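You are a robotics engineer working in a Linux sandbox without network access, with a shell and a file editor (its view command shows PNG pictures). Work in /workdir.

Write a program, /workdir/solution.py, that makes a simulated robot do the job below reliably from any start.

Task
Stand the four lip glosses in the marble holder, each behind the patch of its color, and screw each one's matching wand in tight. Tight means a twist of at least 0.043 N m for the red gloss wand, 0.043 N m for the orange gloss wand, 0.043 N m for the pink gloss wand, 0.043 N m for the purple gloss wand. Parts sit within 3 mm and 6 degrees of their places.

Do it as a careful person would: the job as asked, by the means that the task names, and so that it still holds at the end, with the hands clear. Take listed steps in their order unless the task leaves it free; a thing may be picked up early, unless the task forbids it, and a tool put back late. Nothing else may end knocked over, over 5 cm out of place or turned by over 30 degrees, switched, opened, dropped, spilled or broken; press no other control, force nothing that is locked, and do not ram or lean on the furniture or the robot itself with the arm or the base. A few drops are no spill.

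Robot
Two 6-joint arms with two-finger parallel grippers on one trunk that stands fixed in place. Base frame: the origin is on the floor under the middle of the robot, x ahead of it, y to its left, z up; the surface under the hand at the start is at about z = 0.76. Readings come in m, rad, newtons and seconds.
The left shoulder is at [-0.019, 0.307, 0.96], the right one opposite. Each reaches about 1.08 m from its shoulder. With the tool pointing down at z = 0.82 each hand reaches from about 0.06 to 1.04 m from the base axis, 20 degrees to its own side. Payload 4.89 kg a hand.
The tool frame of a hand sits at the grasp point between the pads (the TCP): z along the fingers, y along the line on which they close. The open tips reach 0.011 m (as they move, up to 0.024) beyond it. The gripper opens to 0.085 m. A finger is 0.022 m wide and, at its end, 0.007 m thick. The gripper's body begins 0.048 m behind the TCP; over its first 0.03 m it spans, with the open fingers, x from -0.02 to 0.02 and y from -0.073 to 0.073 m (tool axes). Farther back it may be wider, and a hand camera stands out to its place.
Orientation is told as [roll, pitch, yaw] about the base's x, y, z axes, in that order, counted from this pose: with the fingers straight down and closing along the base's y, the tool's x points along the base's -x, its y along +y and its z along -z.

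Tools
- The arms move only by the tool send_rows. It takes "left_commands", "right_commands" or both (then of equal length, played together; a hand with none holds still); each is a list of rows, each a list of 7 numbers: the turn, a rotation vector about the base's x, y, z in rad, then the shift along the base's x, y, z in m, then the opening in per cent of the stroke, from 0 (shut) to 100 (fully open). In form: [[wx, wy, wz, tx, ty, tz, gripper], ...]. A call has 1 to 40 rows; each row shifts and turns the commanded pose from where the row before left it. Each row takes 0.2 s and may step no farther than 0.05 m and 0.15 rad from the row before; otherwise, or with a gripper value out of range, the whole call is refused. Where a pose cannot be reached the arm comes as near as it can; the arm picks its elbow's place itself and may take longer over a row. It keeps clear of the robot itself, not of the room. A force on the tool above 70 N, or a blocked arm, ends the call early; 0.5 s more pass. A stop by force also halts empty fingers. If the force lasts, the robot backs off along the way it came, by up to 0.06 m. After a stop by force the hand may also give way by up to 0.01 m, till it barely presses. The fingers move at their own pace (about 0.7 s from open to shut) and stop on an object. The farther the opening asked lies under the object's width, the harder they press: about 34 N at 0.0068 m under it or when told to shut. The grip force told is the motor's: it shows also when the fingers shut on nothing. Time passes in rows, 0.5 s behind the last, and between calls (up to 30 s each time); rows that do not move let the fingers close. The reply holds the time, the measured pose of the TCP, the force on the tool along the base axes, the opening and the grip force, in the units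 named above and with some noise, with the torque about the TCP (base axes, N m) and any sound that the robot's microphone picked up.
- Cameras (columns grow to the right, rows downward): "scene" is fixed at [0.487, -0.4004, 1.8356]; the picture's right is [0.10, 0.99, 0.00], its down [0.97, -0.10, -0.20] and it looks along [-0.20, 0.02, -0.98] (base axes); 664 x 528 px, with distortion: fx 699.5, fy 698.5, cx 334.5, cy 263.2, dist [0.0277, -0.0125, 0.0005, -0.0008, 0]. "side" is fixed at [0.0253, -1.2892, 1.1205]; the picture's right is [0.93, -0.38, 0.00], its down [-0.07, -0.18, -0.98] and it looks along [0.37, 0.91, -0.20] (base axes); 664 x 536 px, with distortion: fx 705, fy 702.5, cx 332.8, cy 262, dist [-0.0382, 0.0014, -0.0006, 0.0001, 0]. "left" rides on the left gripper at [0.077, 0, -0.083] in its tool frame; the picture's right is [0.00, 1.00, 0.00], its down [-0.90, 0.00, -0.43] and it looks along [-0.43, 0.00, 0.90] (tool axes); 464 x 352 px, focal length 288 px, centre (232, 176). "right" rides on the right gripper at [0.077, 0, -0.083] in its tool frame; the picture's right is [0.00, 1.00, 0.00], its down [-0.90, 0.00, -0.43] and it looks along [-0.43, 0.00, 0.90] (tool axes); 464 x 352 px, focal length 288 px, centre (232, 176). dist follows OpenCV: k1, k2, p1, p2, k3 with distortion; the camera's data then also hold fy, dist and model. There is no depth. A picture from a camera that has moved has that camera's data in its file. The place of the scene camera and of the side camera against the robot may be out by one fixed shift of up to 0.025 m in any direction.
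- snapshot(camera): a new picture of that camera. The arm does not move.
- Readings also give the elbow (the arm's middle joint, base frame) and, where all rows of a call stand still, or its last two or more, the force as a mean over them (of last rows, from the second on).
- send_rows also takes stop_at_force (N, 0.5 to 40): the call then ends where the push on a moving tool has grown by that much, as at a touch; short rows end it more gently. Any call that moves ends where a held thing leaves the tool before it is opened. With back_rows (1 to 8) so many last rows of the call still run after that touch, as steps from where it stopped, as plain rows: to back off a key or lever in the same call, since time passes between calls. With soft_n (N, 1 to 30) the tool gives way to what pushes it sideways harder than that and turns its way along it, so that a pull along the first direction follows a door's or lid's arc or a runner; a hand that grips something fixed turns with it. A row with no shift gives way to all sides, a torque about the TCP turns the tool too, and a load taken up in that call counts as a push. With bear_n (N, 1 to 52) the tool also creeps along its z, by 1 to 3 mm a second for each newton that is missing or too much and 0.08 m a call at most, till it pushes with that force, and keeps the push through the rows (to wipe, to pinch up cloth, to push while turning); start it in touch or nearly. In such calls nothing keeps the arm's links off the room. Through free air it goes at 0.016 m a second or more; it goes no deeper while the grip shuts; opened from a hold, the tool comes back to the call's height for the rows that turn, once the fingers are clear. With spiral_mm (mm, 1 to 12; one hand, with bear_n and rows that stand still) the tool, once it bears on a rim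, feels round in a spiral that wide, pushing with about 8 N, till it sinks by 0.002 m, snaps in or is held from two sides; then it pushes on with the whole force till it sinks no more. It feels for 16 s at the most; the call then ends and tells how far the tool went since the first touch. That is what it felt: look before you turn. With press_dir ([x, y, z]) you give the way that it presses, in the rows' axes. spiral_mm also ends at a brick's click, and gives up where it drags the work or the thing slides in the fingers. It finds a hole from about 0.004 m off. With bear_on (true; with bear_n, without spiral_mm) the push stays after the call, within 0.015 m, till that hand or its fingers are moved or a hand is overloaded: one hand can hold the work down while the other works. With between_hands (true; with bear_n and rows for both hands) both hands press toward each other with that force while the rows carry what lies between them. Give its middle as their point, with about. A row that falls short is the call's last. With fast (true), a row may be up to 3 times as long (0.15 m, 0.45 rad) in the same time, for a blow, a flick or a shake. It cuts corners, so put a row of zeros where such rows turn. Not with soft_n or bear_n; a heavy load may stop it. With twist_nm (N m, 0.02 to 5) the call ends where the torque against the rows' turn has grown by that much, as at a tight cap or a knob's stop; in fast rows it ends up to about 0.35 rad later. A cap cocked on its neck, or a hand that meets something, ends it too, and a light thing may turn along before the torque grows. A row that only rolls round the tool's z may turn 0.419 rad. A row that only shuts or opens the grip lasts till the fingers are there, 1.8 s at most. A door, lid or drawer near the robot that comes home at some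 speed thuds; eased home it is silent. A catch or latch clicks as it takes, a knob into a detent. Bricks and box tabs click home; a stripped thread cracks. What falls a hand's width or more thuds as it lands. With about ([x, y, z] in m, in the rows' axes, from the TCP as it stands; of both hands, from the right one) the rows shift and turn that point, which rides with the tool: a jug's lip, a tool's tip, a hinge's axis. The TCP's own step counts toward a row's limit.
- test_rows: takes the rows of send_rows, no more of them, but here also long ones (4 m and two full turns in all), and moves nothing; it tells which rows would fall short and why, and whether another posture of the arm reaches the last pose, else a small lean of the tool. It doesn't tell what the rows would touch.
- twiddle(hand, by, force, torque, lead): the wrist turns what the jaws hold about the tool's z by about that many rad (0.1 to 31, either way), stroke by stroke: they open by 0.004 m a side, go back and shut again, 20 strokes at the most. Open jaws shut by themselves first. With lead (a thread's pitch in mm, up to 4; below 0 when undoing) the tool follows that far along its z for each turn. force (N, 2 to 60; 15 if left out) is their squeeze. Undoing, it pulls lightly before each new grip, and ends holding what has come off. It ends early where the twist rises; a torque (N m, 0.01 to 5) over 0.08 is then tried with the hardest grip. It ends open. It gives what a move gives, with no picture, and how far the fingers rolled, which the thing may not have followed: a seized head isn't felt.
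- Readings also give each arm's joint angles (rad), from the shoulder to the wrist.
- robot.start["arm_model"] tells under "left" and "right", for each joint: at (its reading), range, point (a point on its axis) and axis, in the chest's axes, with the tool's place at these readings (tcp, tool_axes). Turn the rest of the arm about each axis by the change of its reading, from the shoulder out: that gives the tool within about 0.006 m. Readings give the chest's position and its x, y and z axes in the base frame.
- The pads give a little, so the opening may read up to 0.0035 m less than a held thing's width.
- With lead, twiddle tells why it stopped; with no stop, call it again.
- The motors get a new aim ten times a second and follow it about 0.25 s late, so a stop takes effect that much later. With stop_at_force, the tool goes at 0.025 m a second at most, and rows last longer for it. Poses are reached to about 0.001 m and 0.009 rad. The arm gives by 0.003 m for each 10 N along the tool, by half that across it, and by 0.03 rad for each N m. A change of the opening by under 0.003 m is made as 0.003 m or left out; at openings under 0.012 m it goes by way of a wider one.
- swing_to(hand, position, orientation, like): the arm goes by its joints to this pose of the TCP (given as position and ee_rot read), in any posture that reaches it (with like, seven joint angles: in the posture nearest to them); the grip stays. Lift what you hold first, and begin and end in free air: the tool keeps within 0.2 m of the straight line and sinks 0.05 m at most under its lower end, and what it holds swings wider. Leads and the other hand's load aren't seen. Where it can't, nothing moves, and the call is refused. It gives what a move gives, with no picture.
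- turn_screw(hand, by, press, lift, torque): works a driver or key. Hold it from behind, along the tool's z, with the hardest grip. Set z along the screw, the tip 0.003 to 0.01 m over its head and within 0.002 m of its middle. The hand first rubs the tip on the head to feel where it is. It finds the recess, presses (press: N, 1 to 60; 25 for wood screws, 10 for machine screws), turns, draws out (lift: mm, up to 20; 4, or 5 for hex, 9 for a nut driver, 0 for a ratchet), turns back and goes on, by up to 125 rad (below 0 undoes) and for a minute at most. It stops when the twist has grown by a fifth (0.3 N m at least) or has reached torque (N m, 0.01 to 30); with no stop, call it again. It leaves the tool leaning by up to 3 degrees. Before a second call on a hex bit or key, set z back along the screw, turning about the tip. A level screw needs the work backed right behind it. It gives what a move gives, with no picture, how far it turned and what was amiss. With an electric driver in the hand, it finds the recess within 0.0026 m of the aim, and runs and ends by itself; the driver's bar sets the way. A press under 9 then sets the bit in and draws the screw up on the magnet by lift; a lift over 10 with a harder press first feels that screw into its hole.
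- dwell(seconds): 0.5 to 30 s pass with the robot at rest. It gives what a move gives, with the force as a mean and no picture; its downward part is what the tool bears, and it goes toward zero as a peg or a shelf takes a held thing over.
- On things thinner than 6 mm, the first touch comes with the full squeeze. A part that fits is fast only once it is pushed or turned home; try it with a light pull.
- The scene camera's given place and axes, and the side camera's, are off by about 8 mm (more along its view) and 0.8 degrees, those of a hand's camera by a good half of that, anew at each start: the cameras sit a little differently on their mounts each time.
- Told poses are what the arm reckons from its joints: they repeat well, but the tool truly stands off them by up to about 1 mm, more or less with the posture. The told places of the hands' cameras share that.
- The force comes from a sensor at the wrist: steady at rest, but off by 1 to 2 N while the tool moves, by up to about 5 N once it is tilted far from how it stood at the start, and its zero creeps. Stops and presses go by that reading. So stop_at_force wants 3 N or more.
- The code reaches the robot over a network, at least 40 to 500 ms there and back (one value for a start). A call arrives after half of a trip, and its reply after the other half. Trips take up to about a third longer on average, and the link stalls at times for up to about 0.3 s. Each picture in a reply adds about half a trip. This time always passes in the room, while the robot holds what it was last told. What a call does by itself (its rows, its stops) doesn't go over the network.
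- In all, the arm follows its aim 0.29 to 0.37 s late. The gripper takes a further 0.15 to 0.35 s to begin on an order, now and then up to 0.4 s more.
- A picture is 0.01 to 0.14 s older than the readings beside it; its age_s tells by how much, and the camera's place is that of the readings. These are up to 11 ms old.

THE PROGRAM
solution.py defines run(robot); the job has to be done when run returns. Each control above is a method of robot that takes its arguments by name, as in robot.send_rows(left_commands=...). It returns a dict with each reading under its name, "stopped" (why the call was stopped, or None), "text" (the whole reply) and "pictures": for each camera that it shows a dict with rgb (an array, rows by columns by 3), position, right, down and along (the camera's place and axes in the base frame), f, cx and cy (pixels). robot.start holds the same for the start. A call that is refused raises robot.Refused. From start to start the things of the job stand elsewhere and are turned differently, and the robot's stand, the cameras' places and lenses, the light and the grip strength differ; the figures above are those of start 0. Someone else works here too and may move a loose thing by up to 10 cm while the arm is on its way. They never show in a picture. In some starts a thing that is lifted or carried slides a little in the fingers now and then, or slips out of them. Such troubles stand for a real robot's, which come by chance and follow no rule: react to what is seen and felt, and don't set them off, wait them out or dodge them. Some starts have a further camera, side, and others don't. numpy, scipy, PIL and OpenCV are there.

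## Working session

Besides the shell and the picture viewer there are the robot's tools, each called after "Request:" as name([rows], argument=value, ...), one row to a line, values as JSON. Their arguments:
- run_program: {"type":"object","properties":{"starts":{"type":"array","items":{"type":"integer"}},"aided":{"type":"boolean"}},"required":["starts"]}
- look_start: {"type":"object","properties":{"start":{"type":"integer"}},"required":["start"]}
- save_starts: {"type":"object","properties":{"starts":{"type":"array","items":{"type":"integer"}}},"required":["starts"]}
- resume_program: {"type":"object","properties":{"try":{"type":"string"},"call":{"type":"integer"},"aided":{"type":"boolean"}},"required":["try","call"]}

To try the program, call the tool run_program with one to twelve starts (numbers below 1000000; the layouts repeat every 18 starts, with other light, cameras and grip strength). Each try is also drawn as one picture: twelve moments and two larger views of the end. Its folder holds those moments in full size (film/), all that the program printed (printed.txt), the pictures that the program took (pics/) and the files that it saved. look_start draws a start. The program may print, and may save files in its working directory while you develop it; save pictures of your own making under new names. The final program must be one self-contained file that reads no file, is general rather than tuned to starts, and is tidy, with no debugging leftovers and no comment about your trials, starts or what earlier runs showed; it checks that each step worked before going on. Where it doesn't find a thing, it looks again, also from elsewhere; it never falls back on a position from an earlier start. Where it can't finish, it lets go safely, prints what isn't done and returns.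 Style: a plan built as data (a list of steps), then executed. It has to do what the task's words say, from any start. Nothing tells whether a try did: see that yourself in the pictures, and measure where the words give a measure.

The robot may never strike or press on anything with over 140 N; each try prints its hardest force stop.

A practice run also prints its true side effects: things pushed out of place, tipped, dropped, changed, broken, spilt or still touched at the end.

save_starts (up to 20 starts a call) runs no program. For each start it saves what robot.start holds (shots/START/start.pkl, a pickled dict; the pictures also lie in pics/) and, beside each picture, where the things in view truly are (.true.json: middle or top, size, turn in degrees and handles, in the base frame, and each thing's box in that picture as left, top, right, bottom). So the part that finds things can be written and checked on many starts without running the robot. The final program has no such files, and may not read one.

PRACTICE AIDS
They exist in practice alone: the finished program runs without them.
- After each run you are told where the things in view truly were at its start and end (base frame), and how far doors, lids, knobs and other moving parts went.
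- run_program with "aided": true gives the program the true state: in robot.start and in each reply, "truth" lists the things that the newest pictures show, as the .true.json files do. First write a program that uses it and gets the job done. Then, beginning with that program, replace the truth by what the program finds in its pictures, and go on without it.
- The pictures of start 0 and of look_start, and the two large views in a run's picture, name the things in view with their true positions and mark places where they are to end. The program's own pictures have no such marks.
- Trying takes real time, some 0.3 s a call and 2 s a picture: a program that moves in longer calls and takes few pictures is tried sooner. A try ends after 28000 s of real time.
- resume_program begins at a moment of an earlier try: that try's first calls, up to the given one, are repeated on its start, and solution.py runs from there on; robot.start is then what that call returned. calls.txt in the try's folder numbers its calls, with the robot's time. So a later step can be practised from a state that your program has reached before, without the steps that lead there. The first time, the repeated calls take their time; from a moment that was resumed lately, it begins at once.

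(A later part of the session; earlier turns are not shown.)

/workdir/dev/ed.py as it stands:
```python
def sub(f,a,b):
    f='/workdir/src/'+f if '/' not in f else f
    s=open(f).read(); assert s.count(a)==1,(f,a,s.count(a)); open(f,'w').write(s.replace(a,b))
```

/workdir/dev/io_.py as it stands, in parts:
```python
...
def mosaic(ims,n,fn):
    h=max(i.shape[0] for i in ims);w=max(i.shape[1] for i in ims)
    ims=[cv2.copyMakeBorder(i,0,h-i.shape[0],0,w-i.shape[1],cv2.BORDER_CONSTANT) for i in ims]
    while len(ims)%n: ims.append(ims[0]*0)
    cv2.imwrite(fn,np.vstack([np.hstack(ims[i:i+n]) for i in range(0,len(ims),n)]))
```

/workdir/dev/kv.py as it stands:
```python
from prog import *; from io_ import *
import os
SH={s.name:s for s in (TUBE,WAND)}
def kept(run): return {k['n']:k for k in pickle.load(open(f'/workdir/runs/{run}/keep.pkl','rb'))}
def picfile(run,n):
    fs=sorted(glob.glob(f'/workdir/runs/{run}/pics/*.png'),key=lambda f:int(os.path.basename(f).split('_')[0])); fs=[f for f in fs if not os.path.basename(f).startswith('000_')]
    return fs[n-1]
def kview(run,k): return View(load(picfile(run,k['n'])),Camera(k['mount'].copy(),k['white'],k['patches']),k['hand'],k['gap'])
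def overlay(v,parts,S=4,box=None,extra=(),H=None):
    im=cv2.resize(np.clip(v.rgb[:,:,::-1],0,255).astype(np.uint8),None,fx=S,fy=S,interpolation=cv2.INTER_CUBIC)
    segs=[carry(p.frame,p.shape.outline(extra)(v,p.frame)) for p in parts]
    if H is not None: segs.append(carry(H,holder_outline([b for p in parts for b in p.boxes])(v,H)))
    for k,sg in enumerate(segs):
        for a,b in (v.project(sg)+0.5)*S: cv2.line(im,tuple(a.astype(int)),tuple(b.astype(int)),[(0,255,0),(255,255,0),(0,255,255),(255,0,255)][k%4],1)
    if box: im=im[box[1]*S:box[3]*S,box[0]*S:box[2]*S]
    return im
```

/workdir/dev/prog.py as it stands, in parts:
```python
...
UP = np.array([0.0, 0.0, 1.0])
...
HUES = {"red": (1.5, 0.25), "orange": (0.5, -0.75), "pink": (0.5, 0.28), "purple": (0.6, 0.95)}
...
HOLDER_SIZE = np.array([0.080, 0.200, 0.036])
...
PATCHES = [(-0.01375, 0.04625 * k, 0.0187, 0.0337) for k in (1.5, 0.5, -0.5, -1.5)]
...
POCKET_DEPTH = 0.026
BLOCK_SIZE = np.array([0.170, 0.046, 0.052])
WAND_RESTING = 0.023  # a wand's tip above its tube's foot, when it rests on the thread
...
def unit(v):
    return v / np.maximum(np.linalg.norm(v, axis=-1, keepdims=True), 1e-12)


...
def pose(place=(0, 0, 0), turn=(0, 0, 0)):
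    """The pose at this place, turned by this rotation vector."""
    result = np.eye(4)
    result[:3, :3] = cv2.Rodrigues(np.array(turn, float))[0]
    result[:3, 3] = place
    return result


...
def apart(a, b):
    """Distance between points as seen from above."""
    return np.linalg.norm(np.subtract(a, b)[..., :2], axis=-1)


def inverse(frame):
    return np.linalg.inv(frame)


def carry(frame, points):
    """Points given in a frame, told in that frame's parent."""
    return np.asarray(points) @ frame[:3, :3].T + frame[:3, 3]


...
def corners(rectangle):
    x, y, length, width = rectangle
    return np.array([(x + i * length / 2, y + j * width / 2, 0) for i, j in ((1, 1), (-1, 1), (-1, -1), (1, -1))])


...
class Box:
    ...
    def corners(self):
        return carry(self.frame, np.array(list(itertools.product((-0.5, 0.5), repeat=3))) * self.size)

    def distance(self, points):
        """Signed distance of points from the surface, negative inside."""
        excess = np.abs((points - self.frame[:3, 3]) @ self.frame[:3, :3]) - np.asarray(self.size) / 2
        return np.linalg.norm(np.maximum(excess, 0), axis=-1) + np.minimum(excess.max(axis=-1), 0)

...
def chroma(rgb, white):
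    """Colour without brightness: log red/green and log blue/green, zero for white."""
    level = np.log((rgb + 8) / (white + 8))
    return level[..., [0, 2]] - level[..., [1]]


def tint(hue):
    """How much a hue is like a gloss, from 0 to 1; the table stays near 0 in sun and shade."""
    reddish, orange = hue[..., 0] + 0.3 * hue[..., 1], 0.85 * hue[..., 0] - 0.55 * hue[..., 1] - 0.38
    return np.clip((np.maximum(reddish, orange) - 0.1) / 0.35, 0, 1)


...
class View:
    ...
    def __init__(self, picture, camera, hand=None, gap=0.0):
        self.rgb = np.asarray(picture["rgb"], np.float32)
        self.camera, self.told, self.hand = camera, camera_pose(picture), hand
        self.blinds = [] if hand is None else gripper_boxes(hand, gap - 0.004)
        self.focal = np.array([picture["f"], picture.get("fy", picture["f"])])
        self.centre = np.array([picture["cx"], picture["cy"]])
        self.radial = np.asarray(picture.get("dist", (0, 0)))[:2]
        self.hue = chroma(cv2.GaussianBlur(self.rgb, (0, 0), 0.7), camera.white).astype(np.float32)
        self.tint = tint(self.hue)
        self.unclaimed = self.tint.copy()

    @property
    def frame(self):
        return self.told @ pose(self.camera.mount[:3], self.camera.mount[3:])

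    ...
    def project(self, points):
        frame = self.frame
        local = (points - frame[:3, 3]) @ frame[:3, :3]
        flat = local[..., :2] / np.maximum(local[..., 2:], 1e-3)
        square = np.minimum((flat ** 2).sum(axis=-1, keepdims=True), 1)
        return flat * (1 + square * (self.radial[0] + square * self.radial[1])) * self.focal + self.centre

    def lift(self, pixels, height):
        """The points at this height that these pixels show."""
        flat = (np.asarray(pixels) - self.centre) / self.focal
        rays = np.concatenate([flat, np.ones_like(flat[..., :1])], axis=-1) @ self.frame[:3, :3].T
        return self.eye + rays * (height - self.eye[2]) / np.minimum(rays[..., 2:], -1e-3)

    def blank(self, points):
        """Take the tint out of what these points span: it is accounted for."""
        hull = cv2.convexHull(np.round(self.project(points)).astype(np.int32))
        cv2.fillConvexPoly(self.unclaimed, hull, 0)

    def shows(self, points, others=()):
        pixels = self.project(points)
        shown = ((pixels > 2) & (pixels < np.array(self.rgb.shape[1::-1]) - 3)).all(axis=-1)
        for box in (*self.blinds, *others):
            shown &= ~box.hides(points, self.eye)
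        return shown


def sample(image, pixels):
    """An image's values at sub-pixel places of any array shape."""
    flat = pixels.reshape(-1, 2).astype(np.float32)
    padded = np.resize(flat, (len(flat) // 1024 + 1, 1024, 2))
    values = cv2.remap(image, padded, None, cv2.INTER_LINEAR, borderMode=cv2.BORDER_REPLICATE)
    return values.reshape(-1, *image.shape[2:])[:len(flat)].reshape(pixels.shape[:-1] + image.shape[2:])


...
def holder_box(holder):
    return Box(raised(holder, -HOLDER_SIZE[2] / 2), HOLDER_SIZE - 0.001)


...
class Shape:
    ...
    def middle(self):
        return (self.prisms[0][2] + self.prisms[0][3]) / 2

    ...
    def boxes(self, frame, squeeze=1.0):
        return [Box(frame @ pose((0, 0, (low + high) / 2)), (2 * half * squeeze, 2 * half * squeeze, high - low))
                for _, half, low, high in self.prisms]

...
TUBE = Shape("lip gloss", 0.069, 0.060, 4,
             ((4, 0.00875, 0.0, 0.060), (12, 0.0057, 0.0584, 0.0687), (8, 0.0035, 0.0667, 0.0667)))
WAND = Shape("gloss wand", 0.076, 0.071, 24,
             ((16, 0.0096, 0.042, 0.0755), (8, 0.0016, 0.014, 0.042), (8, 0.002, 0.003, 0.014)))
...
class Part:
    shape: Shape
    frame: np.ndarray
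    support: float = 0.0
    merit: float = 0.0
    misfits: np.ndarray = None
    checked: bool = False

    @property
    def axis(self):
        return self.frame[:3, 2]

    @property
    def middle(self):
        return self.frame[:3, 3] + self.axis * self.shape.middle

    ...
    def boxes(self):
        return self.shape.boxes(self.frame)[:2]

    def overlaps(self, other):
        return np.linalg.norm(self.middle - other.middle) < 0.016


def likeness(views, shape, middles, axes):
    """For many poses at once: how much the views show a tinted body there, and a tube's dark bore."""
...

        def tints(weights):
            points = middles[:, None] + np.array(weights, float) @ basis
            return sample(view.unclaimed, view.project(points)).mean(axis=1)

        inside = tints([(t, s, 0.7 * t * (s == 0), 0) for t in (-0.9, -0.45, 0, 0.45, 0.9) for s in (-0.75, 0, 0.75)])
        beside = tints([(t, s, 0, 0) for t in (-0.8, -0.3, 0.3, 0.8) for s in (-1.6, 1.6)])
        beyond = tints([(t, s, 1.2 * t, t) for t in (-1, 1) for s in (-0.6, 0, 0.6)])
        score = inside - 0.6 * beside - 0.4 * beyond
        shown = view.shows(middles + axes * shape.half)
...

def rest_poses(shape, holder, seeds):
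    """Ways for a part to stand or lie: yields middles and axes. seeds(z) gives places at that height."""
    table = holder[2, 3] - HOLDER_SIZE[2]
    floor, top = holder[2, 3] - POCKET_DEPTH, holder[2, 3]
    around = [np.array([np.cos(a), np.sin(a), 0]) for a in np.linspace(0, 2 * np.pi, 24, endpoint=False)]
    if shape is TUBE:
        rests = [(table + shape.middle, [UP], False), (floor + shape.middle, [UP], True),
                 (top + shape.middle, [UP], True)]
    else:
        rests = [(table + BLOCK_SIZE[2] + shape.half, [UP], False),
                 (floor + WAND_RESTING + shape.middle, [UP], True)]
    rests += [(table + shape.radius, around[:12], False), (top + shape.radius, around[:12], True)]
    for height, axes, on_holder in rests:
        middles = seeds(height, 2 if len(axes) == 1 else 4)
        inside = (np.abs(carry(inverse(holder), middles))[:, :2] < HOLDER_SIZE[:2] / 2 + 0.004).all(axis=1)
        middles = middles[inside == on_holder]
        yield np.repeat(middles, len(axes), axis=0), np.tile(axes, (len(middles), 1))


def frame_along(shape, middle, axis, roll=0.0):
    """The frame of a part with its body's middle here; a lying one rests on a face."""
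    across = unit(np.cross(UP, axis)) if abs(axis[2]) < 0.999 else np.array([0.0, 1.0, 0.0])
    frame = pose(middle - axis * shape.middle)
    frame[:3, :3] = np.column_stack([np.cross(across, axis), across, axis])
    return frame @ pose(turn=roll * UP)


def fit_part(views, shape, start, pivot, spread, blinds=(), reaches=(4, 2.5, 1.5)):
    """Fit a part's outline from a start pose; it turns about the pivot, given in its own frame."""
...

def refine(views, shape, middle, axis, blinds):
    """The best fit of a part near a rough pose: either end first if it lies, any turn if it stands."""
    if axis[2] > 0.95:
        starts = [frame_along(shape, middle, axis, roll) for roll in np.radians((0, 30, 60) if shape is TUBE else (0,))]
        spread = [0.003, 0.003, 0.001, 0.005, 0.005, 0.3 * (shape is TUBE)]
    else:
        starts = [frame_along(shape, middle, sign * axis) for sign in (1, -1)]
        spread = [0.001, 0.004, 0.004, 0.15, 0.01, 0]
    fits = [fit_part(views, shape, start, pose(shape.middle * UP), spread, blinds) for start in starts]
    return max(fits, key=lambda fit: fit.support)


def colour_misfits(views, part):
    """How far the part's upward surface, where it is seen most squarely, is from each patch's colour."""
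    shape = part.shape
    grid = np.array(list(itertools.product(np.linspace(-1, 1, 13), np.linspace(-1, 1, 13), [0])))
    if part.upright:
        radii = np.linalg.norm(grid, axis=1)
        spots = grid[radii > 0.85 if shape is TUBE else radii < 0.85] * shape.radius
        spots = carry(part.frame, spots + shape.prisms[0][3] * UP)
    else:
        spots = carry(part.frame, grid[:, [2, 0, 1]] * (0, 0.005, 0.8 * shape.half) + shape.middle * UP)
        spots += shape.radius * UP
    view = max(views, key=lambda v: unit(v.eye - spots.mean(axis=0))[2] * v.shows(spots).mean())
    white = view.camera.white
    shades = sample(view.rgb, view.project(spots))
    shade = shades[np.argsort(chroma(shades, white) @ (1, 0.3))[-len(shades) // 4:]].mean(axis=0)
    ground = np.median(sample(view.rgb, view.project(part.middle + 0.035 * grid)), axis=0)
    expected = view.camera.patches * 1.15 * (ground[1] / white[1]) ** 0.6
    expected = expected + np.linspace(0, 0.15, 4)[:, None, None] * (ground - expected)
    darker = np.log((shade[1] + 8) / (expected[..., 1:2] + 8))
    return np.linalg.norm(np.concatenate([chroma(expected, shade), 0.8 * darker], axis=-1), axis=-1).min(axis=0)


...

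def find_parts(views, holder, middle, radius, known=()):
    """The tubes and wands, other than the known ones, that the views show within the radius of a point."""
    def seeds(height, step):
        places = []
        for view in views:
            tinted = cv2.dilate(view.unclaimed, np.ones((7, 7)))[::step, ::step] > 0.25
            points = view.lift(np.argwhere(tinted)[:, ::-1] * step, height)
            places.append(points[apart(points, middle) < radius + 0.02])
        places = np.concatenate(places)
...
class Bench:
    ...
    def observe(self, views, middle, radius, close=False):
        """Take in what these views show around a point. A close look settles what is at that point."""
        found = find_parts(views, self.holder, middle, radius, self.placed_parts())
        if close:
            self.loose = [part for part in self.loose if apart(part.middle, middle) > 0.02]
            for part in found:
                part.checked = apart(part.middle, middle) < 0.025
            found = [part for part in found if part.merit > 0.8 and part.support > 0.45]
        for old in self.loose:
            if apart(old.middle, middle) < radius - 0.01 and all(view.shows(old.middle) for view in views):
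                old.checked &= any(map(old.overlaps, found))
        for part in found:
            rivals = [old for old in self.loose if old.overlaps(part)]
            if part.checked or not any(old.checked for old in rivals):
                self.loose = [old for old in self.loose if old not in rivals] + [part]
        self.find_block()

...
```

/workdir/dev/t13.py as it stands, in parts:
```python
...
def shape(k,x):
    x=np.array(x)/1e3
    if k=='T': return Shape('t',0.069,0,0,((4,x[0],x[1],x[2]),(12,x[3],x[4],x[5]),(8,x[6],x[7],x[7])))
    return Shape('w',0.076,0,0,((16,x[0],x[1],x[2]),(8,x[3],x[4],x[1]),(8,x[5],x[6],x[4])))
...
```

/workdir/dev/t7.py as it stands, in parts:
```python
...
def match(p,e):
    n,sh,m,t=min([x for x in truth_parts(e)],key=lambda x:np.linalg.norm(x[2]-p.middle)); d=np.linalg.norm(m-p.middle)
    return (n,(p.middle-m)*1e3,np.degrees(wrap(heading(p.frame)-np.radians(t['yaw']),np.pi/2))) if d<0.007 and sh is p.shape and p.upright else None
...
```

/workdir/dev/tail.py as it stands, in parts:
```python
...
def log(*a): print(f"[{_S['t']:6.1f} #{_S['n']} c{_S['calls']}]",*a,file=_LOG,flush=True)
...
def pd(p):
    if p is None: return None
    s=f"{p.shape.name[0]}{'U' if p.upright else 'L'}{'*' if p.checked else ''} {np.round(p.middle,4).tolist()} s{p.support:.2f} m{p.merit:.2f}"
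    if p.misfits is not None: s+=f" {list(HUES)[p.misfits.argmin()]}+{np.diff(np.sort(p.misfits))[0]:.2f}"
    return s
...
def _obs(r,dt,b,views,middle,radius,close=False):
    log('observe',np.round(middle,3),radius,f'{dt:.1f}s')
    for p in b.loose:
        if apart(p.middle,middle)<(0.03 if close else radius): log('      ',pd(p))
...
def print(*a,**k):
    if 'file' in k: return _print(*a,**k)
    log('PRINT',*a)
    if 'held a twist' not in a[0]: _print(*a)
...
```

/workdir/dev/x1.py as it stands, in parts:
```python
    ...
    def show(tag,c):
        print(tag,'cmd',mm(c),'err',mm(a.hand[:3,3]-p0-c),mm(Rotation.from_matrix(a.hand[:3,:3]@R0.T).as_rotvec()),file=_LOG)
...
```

View /tmp/a.png

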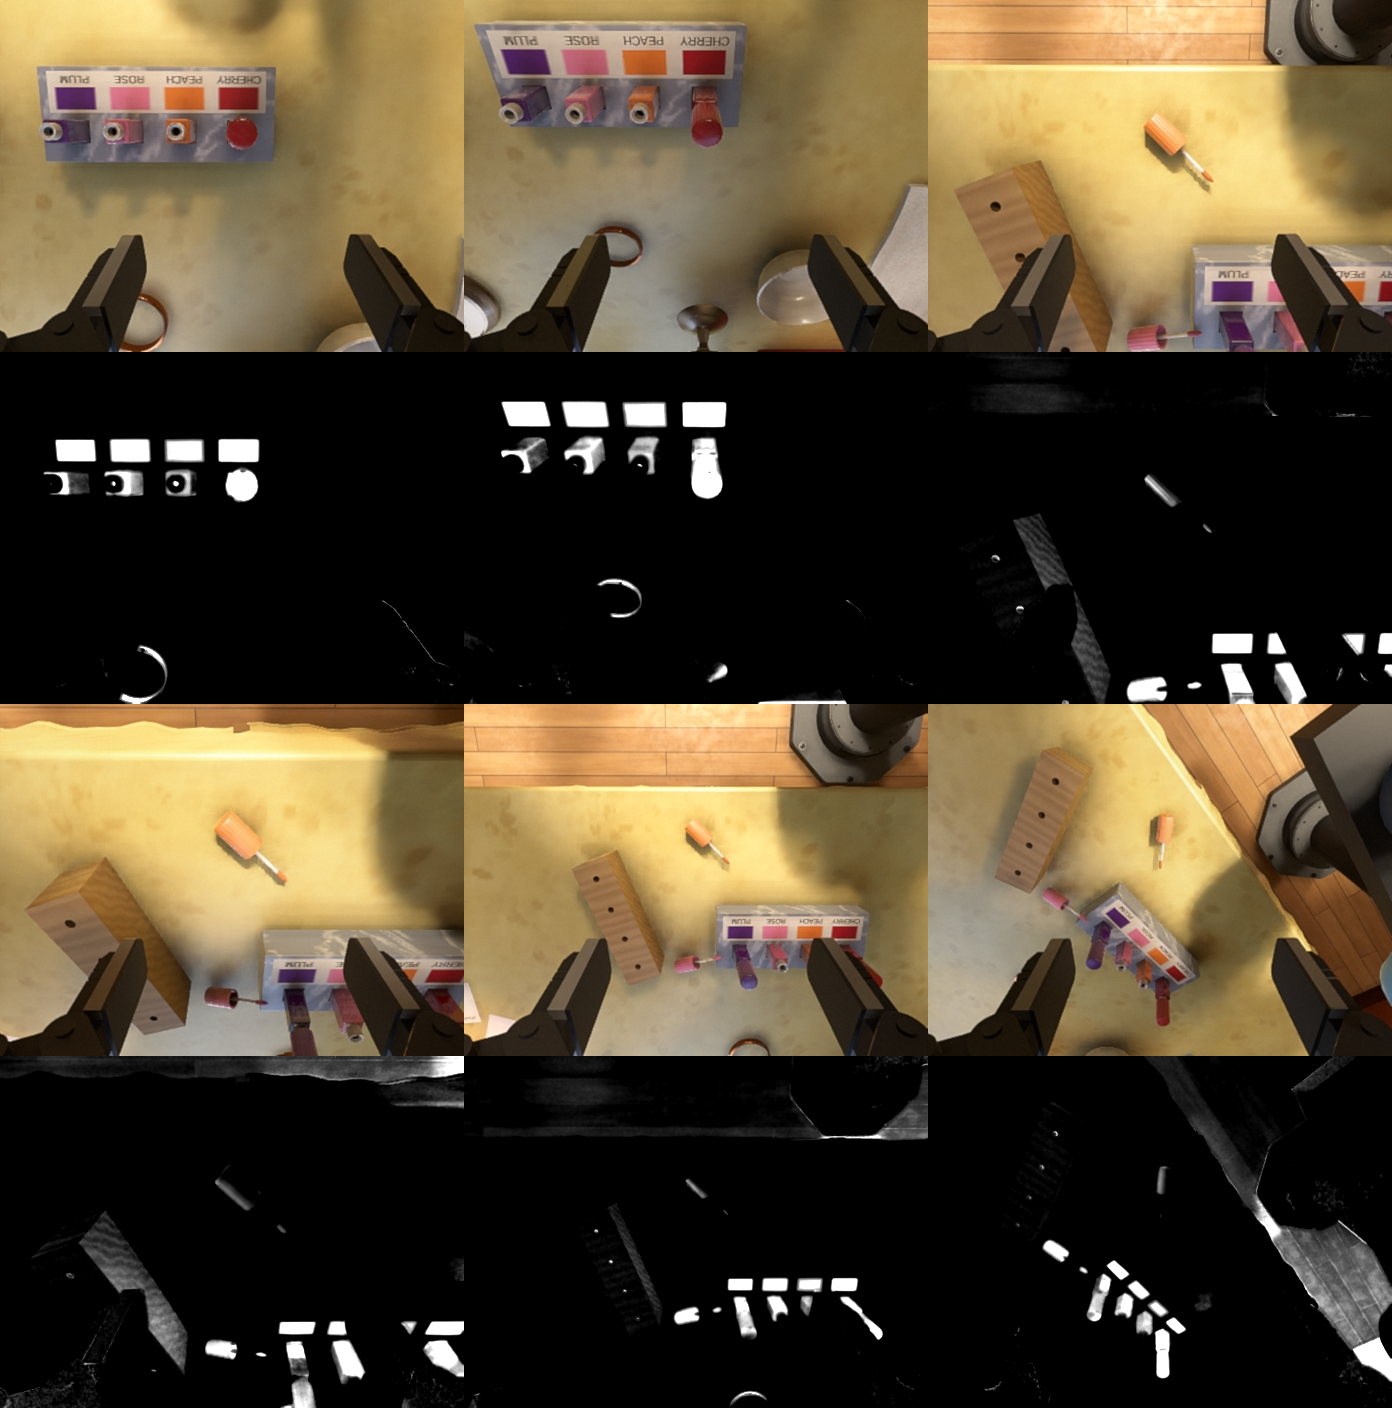

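```bash
cd /workdir/dev; cp prog.py prog_old.py; python3 - <<'EOF'
from ed import sub
b='b_view.py'
sub(b,'''def tint(hue):
    """How much a hue is like a gloss, from 0 to 1; the table stays near 0 in sun and shade."""
    reddish, orange = hue[..., 0] + 0.3 * hue[..., 1], 0.85 * hue[..., 0] - 0.55 * hue[..., 1] - 0.38
    return np.clip((np.maximum(reddish, orange) - 0.1) / 0.35, 0, 1)
''','''def tint(rgb, hue):
    """How much each pixel is like a gloss, from 0 to 1; the table stays near 0 in sun and shade."""
    reddish, orange = hue[..., 0] + 0.3 * hue[..., 1], 0.85 * hue[..., 0] - 0.55 * hue[..., 1] - 0.38
    # In glare the red channel runs out and hues pale; there it counts to be redder than the surroundings.
    around = cv2.medianBlur(np.clip(hue[..., 0] * 200 + 100, 0, 255).astype(np.uint8), 75) / 200 - 0.5
    in_glare = np.clip((hue[..., 0] - around - 0.04) / 0.12, 0, 1) * np.clip((rgb[..., 0] - 205) / 35, 0, 1)
    return np.clip(np.maximum((np.maximum(reddish, orange) - 0.1) / 0.35, in_glare), 0, 1).astype(np.float32)
''')
sub(b,'''        self.hue = chroma(cv2.GaussianBlur(self.rgb, (0, 0), 0.7), camera.white).astype(np.float32)
        self.tint = tint(self.hue)
        self.unclaimed = self.tint.copy()
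''','''        smooth = cv2.GaussianBlur(self.rgb, (0, 0), 0.7)
        self.hue = chroma(smooth, camera.white).astype(np.float32)
        self.tint = tint(smooth, self.hue)
        self.unclaimed = np.ones_like(self.tint)  # 0 where a known thing accounts for the picture
''')
sub(b,'''    def blank(self, points):
        """Take the tint out of what these points span: it is accounted for."""
        hull = cv2.convexHull(np.round(self.project(points)).astype(np.int32))
        cv2.fillConvexPoly(self.unclaimed, hull, 0)
''','''    def spanned(self, points, margin=0):
        """The mask of the pixels that these points span."""
        hull = cv2.convexHull(np.round(self.project(points)).astype(np.int32))
        mask = cv2.fillConvexPoly(np.zeros(self.tint.shape, np.uint8), hull, 1)
        return cv2.dilate(mask, np.ones((2 * margin + 1,) * 2)) > 0
''')
d='d_parts.py'
sub(d,'''    merit: float = 0.0
''','''    doubt: float = 0.0  # how much less likely such a pose is than the usual ones
    merit: float = 0.0
''')
sub(d,'''        return np.linalg.norm(self.middle - other.middle) < 0.016
''','''        core = self.middle + np.linspace(-1, 1, 5)[:, None] * self.axis * (self.shape.half - self.shape.radius)
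        return other.boxes[0].distance(core).min() < 0.004

    def claim(self, view):
        """Mark what this part covers of a view, all but a tube's pale neck, where a wand would show."""
        body, neck = self.boxes
        covered = view.spanned(body.corners, 1)
        if self.shape is TUBE:
            covered &= ~view.spanned(self.shape.boxes(self.frame, 0.8)[1].corners[1::2])
        view.unclaimed[covered] = 0
''')
sub(d,'''        def tints(weights):
            points = middles[:, None] + np.array(weights, float) @ basis
            return sample(view.unclaimed, view.project(points)).mean(axis=1)

        inside = tints([(t, s, 0.7 * t * (s == 0), 0) for t in (-0.9, -0.45, 0, 0.45, 0.9) for s in (-0.75, 0, 0.75)])
        beside = tints([(t, s, 0, 0) for t in (-0.8, -0.3, 0.3, 0.8) for s in (-1.6, 1.6)])
        beyond = tints([(t, s, 1.2 * t, t) for t in (-1, 1) for s in (-0.6, 0, 0.6)])
''','''        layers = np.dstack([view.tint * view.unclaimed, view.unclaimed])

        def tints(weights, least_share=1.0):
            points = middles[:, None] + np.array(weights, float) @ basis
            tinted, share = sample(layers, view.project(points)).mean(axis=1).T
            return tinted / np.maximum(share, least_share)

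        inside = tints([(t, s, 0.7 * t * (s == 0), 0) for t in np.linspace(-0.9, 0.9, 5) for s in (-0.75, 0, 0.75)], 0.4)
        beside = tints([(t, s, 0, 0) for t in (-0.8, -0.3, 0.3, 0.8) for s in (-1.6, 1.6)])
        beyond = tints([(t, s, 1.2 * t, t) for t in (-1, 1) for s in (-0.6, 0, 0.6)])
''')
s=open('/workdir/src/'+d).read()
i,j=s.index('def rest_poses'),s.index('def frame_along')
s=s[:i]+'''def directions(elevation, count, arc=2 * np.pi):
    angles = np.linspace(0, arc, count, endpoint=False)
    return np.column_stack([np.cos(angles), np.sin(angles), np.full(count, np.tan(elevation))]) * np.cos(elevation)


def usual_poses(shape, holder, seeds):
    """Ways for a part to stand or lie flat: yields middles and axes. seeds(z, step) gives places at a height."""
    top = holder[2, 3]
    table, floor = top - HOLDER_SIZE[2], top - POCKET_DEPTH
    standing, lying = UP[None], directions(0, 12, np.pi)
    if shape is TUBE:
        rests = [(table + shape.middle, standing, False), (floor + shape.middle, standing, True),
                 (top + shape.middle, standing, True)]
    else:
        rests = [(table + BLOCK_SIZE[2] + shape.half, standing, False),
                 (floor + WAND_RESTING + shape.middle, standing, True)]
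    for height, axes, on_holder in [*rests, (table + shape.radius, lying, False), (top + shape.radius, lying, True)]:
        middles = seeds(height, 2 if axes is standing else 4)
        inside = (np.abs(carry(inverse(holder), middles))[:, :2] < HOLDER_SIZE[:2] / 2 + 0.004).all(axis=1)
        yield middles[inside == on_holder], axes


def odd_poses(shape, holder, seeds):
    """Ways for a part to lean on something or lie on top of it."""
    heights = holder[2, 3] - HOLDER_SIZE[2] + np.arange(0.012, 0.095, 0.006)
    middles = np.concatenate([seeds(height, 6, in_all=True) for height in heights])
    axes = [directions(elevation, count) for elevation, count in ((0.1, 14), (0.45, 14), (0.85, 10), (1.3, 4))]
    yield middles[holder_box(holder).distance(middles) > 0.004], np.concatenate(axes)


'''+s[j:]
i,j=s.index('def refine'),s.index('def colour_misfits')
s=s[:i]+'''def refine(views, shape, middle, axis, blinds):
    """The best fit of a part near a rough pose, with either end first and in any turn that it may have."""
    rolls, signs, doubt = np.radians((0, 30, 60) if shape is TUBE else (0,)), (1, -1), 0.0
    if axis[2] == 1:
        signs, spread = (1,), [0.003, 0.003, 0.001, 0.005, 0.005, 0.3 * (shape is TUBE)]
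    elif axis[2] == 0:
        rolls, spread = (0,), [0.001, 0.004, 0.004, 0.15, 0.01, 0]
    else:
        doubt, spread = 0.12, [0.005, 0.005, 0.005, 0.2, 0.2, 0.3 * (shape is TUBE)]
    fits = [fit_part(views, shape, frame_along(shape, middle, sign * axis, roll), pose(shape.middle * UP), spread,
                     blinds, (7, 4, 2.5, 1.5) if doubt else (4, 2.5, 1.5)) for sign in signs for roll in rolls]
    return replace(max(fits, key=lambda fit: fit.support), doubt=doubt)


'''+s[j:]
i=s.index('def find_parts')
s=s[:i]+'''def rough_poses(views, shape, middles, axes):
    """The best few of these poses, well apart: yields a score, a middle and an axis."""
    if len(middles) == 0:
        return
    middles, axes = np.repeat(middles, len(axes), axis=0), np.tile(axes, (len(middles), 1))
    scores = likeness(views, shape, middles, axes)
    while scores.max() > 0.3:
        best = scores.argmax()
        distances = np.linalg.norm(middles - middles[best], axis=1)
        weights = np.maximum(scores - 0.8 * scores[best], 0) * (distances < 0.005) * (axes @ axes[best] > 0.99)
        yield scores[best], weights @ middles / weights.sum(), axes[best]
        scores[distances < 0.018] = 0


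def claim_known(view, holder, slots, known):
    view.unclaimed[:] = 1
    for colour, slot in zip(view.camera.patches, slots.values()):
        hue = chroma(colour, view.camera.white)
        shades = np.linspace(0.3, 1.2, 7)[:, None, None] * hue
        patch = view.spanned(carry(holder, corners(PATCHES[slot])), 1)
        view.unclaimed[patch] = np.linalg.norm(view.hue[patch] - shades, axis=-1).min(axis=0) > 0.15
    for part in known:
        part.claim(view)


def find_parts(views, holder, slots, middle, radius, known=()):
    """The tubes and wands, other than the known ones, that the views show within the radius of a point."""
    def seeds(height, step, in_all=False):
        tinted = [cv2.dilate(view.tint * view.unclaimed, np.ones((1, 1) if in_all else (7, 7))) for view in views]
        places = np.concatenate([view.lift(np.argwhere(layer[::step, ::step] > 0.25)[:, ::-1] * step, height)
                                 for view, layer in zip(views, tinted)])
        places = places[apart(places, middle) < radius + 0.02]
        for view, layer in zip(views * in_all, tinted):
            places = places[(sample(layer, view.project(places)) > 0.25) | ~view.shows(places)]
        return places[np.unique(np.round(places / (0.0007 * step)), axis=0, return_index=True)[1]]

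    for view in views:
        claim_known(view, holder, slots, known)
    blinds = [holder_box(holder), *(box for part in known for box in part.boxes)]
    parts, fits = [], []
    for poses, most, needed in ((usual_poses, 40, 1.08), (odd_poses, 8, 0.6)):
        rough = [(shape, *guess) for shape in (TUBE, WAND) for middles, axes in poses(shape, holder, seeds)
                 for guess in rough_poses(views, shape, middles, axes)]
        rough.sort(key=lambda guess: -guess[1])
        fits += [refine(views, shape, place, axis, blinds) for shape, _, place, axis in rough[:most]]
        while fits := [fit for fit in fits if not any(map(fit.overlaps, [*known, *parts]))]:
            for fit in fits:
                fit.merit = fit.support - fit.doubt + likeness(views, fit.shape, fit.middle[None], fit.axis[None])[0] / 2
            part = max(fits, key=lambda fit: fit.merit)
            if part.merit < needed:
                break
            part.misfits = colour_misfits(views, part)
            parts.append(part)
            for view in views:
                part.claim(view)
    return [part for part in parts if apart(part.middle, middle) < radius]


'''
open('/workdir/src/'+d,'w').write(s)
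sub(d,'''        spots = carry(part.frame, grid[:, [2, 0, 1]] * (0, 0.005, 0.8 * shape.half) + shape.middle * UP)
        spots += shape.radius * UP
''','''        across = unit(np.cross(UP, part.axis))
        spots = part.middle + grid[:, :2] @ [0.005 * across, 0.8 * shape.half * part.axis]
        spots += shape.radius * np.cross(part.axis, across)
''')
sub(d,'''        body, neck = self.boxes
        covered = view.spanned(body.corners, 1)
''','''        covered = view.spanned(self.boxes[0].corners, 1)
''')
sub('f_bench.py','find_parts(views, self.holder, middle','find_parts(views, self.holder, self.slots, middle')
sub('b_view.py','''    flat = pixels.reshape(-1, 2).astype(np.float32)
    padded = np.resize(flat, (len(flat) // 1024 + 1, 1024, 2))
''','''    flat = pixels.reshape(-1, 2).astype(np.float32)
    padded = np.resize(flat, (len(flat) // 1024 + 1, 1024, 2))
''')
sub('/workdir/dev/tail.py',"    log('observe',np.round(middle,3),radius,f'{dt:.1f}s')","    log('observe',np.round(middle,3),radius,f'{dt:.1f}s',len(views))")
sub('/workdir/dev/tail.py',"{'U' if p.upright else 'L'}","{'U' if p.upright else 'L' if p.lying else 'X'}{'~' if p.doubt else ''}")
EOF
bash build.sh
cat > ev.py <<'EOF'
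# offline check of find_parts on the observe calls of kept runs
import sys,re,time,importlib
from kv import *
from multiprocessing import Pool
SLOTS=dict(red=0,orange=1,pink=2,purple=3)
def cases(run):
    out=[]
    for l in open(f'/workdir/runs/{run}/log.txt'):
        m=re.match(r'\[.*#(\d+) c\d+\] observe \[(.*)\] ([\d.]+) \S+ ?(\d)?',l)
        if m: out.append((run,int(m[1]),np.array(m[2].split(),float),float(m[3]),int(m[4] or 2)))
    return out
_K={}
def setup(c):
    run,n,mid,rad,nv=c
    K=_K.setdefault(run,None) or _K.__setitem__(run,kept(run)) or _K[run]
    k=K[n]; views=[kview(run,K[i]) for i in range(n-nv+1,n+1)]
    known=[Part(SH[s],k['holder']@f) for (s,_),f in k['placed'].items()]
    return k,views,known
def one(c):
    run,n,mid,rad,nv=c; k,views,known=setup(c); t0=time.process_time()
    found=find_parts(views,k['holder'],SLOTS,mid,rad,known); dt=time.process_time()-t0
    res=[]; used=set()
    for name,t in k['truth'].items():
        if 'gloss' not in name: continue
        col,sh=name.split(' ',1); c0=np.array(t['centre'])
        if (sh,col) in k['placed']: continue
        cs=[(np.linalg.norm(p.frame[:3,3]+p.axis*p.shape.length/2-c0),i) for i,p in enumerate(found) if p.shape.name==sh]
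        d,i=min(cs,default=(1,None))
        if d<0.012: used.add(i)
        if apart(c0,mid)>(0.03 if rad<0.1 else rad-0.03) or not all(v.shows(c0+0.015*UP) for v in views): continue
        if d<0.012:
            p=found[i]; tilt=np.degrees(np.arccos(np.clip(p.axis[2],-1,1)))
            res.append(dict(kind='hit',name=name,d=d,tilt=tilt,ttilt=t['tilt'],s=p.support,m=p.merit,odd=p.doubt>0,col=list(HUES)[p.misfits.argmin()]==col,z=c0[2]))
        else: res.append(dict(kind='miss',name=name,d=d,ttilt=t['tilt'],c=c0))
    for i,p in enumerate(found):
        if i not in used: res.append(dict(kind='false',name=p.shape.name,s=p.support,m=p.merit,c=np.round(p.middle,3),odd=p.doubt>0,az=p.axis[2]))
    return c,res,dt
if __name__=='__main__':
    cs=[]
    for a in sys.argv[1:]:
        run,*lim=a.split(':'); cs+=[c for c in cases(run) if not lim or c[1]<=int(lim[0])]
    with Pool(2) as P: R=P.map(one,cs,chunksize=4)
    pickle.dump(R,open('/tmp/ev.pkl','wb'))
    for close in (False,True):
        rs=[(c,r) for c,res,dt in R if (c[3]<0.1)==close for r in res]; ts=[dt for c,res,dt in R if (c[3]<0.1)==close]
        H=[r for c,r in rs if r['kind']=='hit']
        print('CLOSE' if close else 'FAR',len(ts),'calls, cpu mean %.1f max %.1f'%(np.mean(ts),max(ts)),'hits',len(H),'merit pct',np.round(np.percentile([r['m'] for r in H],[0,5,25,50]),2),'miss',sum(r['kind']=='miss' for c,r in rs),'false',sum(r['kind']=='false' for c,r in rs),'badcol',sum(not r['col'] for r in H))
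        seen={}
        for c,r in rs:
            bad=r['kind']=='miss' or r['kind']=='false' and r['m']>0.78 or r['kind']=='hit' and close and (r['d']>0.0045 or abs(r['tilt']-r['ttilt'])>5 or r['m']<0.9 or not r['col'] or r['odd'])
            key=(c[0],r['kind'],r['name']); seen[key]=seen.get(key,0)+bad
            if bad and seen[key]<=2: print('  ',c[0][:3]+c[0][9:],c[1],*[f'{k}={np.round(v,3) if isinstance(v,(float,np.ndarray)) else v}' if k not in('kind','name') else v for k,v in r.items()])
EOF
time python3 ev.py 011_start4 013_start3:75 013_start6 013_start9 015_start2 015_start1:300
```

```text
FAR 92 calls, cpu mean 4.0 max 11.0 hits 131 merit pct [0.68 0.93 1.1  1.16] miss 28 false 74 badcol 0
   0133 53 miss orange gloss wand d=0.04 ttilt=90 c=[ 0.749 -0.153  0.806]
   0133 53 false gloss wand s=0.566 m=1.008 c=[ 0.764 -0.141  0.807] odd=False az=-0.0
   0133 53 false lip gloss s=0.66 m=0.944 c=[ 0.718 -0.118  0.806] odd=False az=0.001
   0133 68 miss orange gloss wand d=0.021 ttilt=90 c=[ 0.751 -0.154  0.806]
   0133 68 false lip gloss s=0.653 m=0.915 c=[ 0.718 -0.118  0.806] odd=False az=0.0
   0133 68 false gloss wand s=0.583 m=0.799 c=[ 0.768 -0.16   0.836] odd=True az=0.942
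   0152 26 false gloss wand s=0.49 m=0.839 c=[0.705 0.106 0.805] odd=False az=-0.003
   0152 54 false gloss wand s=0.522 m=0.859 c=[0.706 0.105 0.806] odd=False az=-0.002
   0152 59 false lip gloss s=0.513 m=0.788 c=[0.717 0.092 0.804] odd=False az=-0.002
   0152 63 false lip gloss s=0.543 m=0.843 c=[0.716 0.095 0.805] odd=False az=-0.001
   0151 11 false lip gloss s=0.806 m=0.828 c=[ 0.303 -0.655  0.85 ] odd=True az=0.438
   0151 23 false lip gloss s=0.614 m=0.793 c=[ 0.361 -0.284  0.784] odd=True az=-0.998
   0151 88 miss purple gloss wand d=0.083 ttilt=0 c=[ 0.439 -0.673  0.808]
   0151 96 miss pink gloss wand d=0.025 ttilt=0 c=[ 0.518 -0.644  0.808]
   0151 96 miss purple gloss wand d=0.028 ttilt=0 c=[ 0.439 -0.673  0.808]
   0151 96 false gloss wand s=0.587 m=0.907 c=[ 0.515 -0.632  0.809] odd=True az=0.982
   0151 96 false gloss wand s=0.579 m=0.806 c=[ 0.434 -0.667  0.805] odd=True az=0.739
   0151 138 miss pink gloss wand d=0.014 ttilt=116 c=[ 0.526 -0.564  0.785]
CLOSE 111 calls, cpu mean 2.4 max 4.7 hits 106 merit pct [0.93 1.04 1.15 1.19] miss 4 false 34 badcol 0
   0133 66 hit purple gloss wand d=0.001 tilt=5.971 ttilt=6 s=0.858 m=1.135 odd=True col=True z=0.834
   0133 70 hit purple gloss wand d=0.004 tilt=0.083 ttilt=6 s=0.685 m=1.128 odd=False col=True z=0.834
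   0133 70 false lip gloss s=0.623 m=0.876 c=[ 0.764 -0.146  0.832] odd=True az=-0.813
   0152 61 hit orange gloss wand d=0.003 tilt=0.07 ttilt=6 s=0.607 m=1.013 odd=False col=True z=0.834
   0152 61 false lip gloss s=0.62 m=0.881 c=[0.705 0.113 0.817] odd=True az=-0.96
   0152 65 hit orange gloss wand d=0.003 tilt=0.105 ttilt=6 s=0.541 m=0.941 odd=False col=True z=0.834
   0152 65 false gloss wand s=0.396 m=0.801 c=[0.706 0.107 0.806] odd=False az=-0.004
   0151 140 miss pink gloss wand d=0.042 ttilt=116 c=[ 0.526 -0.564  0.785]
   0151 140 false gloss wand s=0.597 m=0.925 c=[ 0.535 -0.583  0.778] odd=True az=0.41
   0151 148 miss pink gloss wand d=0.014 ttilt=116 c=[ 0.526 -0.564  0.785]
   0151 148 false gloss wand s=0.383 m=0.807 c=[ 0.537 -0.582  0.772] odd=False az=-0.002
   0151 164 hit pink gloss wand d=0.002 tilt=112.355 ttilt=116 s=0.602 m=0.929 odd=True col=True z=0.785
   0151 168 false lip gloss s=0.599 m=0.828 c=[ 0.478 -0.368  0.824] odd=True az=-0.979
real	5m29.833s
user	10m24.390s
sys	0m12.903s
```

```bash
cd /workdir/dev; cat > sh.py <<'EOF'
import sys
from ev import *
ims=[]
for a in sys.argv[1:]:
    run,n=a.split(':'); c=[c for c in cases(run) if c[1]==int(n)][0]; k,views,known=setup(c)
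    found=find_parts(views,k['holder'],SLOTS,c[2],c[3],known)
    print(a,[(p.shape.name,np.round(p.middle,3).tolist(),np.round(p.axis,2).tolist(),round(float(p.support),2),round(float(p.merit),2)) for p in found])
    for v in views[:2]:
        claim_known(v,k['holder'],SLOTS,known)
        u=v.project(c[2]).astype(int); x=int(np.clip(u[0]-70,0,464-140)); y=int(np.clip(u[1]-60,0,352-120)); box=(x,y,x+140,y+120)
        im=overlay(v,found,S=3,box=box); ims.append(im)
        t=np.dstack([v.tint*v.unclaimed]*2+[v.tint*v.unclaimed+0.3*(1-v.unclaimed)])
        ims.append(cv2.resize((t*255).astype(np.uint8)[y:y+120,x:x+140],None,fx=3,fy=3,interpolation=cv2.INTER_NEAREST))
mosaic(ims,4,'/tmp/a.png')
EOF
python3 sh.py 015_start2:61 015_start1:140 015_start1:148 013_start3:55
```

```text
015_start2:61 [('gloss wand', [0.758, 0.1, 0.853], [-0.0, 0.0, 1.0], 0.61, 1.01), ('lip gloss', [0.705, 0.113, 0.817], [-0.27, 0.08, -0.96], 0.62, 0.88)]
015_start1:140 [('gloss wand', [0.479, -0.589, 0.771], [0.68, 0.73, 0.01], 0.65, 1.06), ('gloss wand', [0.535, -0.583, 0.778], [-0.42, 0.81, 0.41], 0.6, 0.93)]
015_start1:148 [('gloss wand', [0.479, -0.589, 0.772], [0.69, 0.72, 0.0], 0.64, 1.03), ('gloss wand', [0.537, -0.582, 0.772], [0.27, -0.96, -0.0], 0.38, 0.81)]
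013_start3:55 [('gloss wand', [0.765, -0.141, 0.806], [0.86, 0.51, 0.0], 0.59, 1.03), ('lip gloss', [0.712, -0.109, 0.828], [0.0, 0.0, 1.0], 0.41, 0.71)]
```

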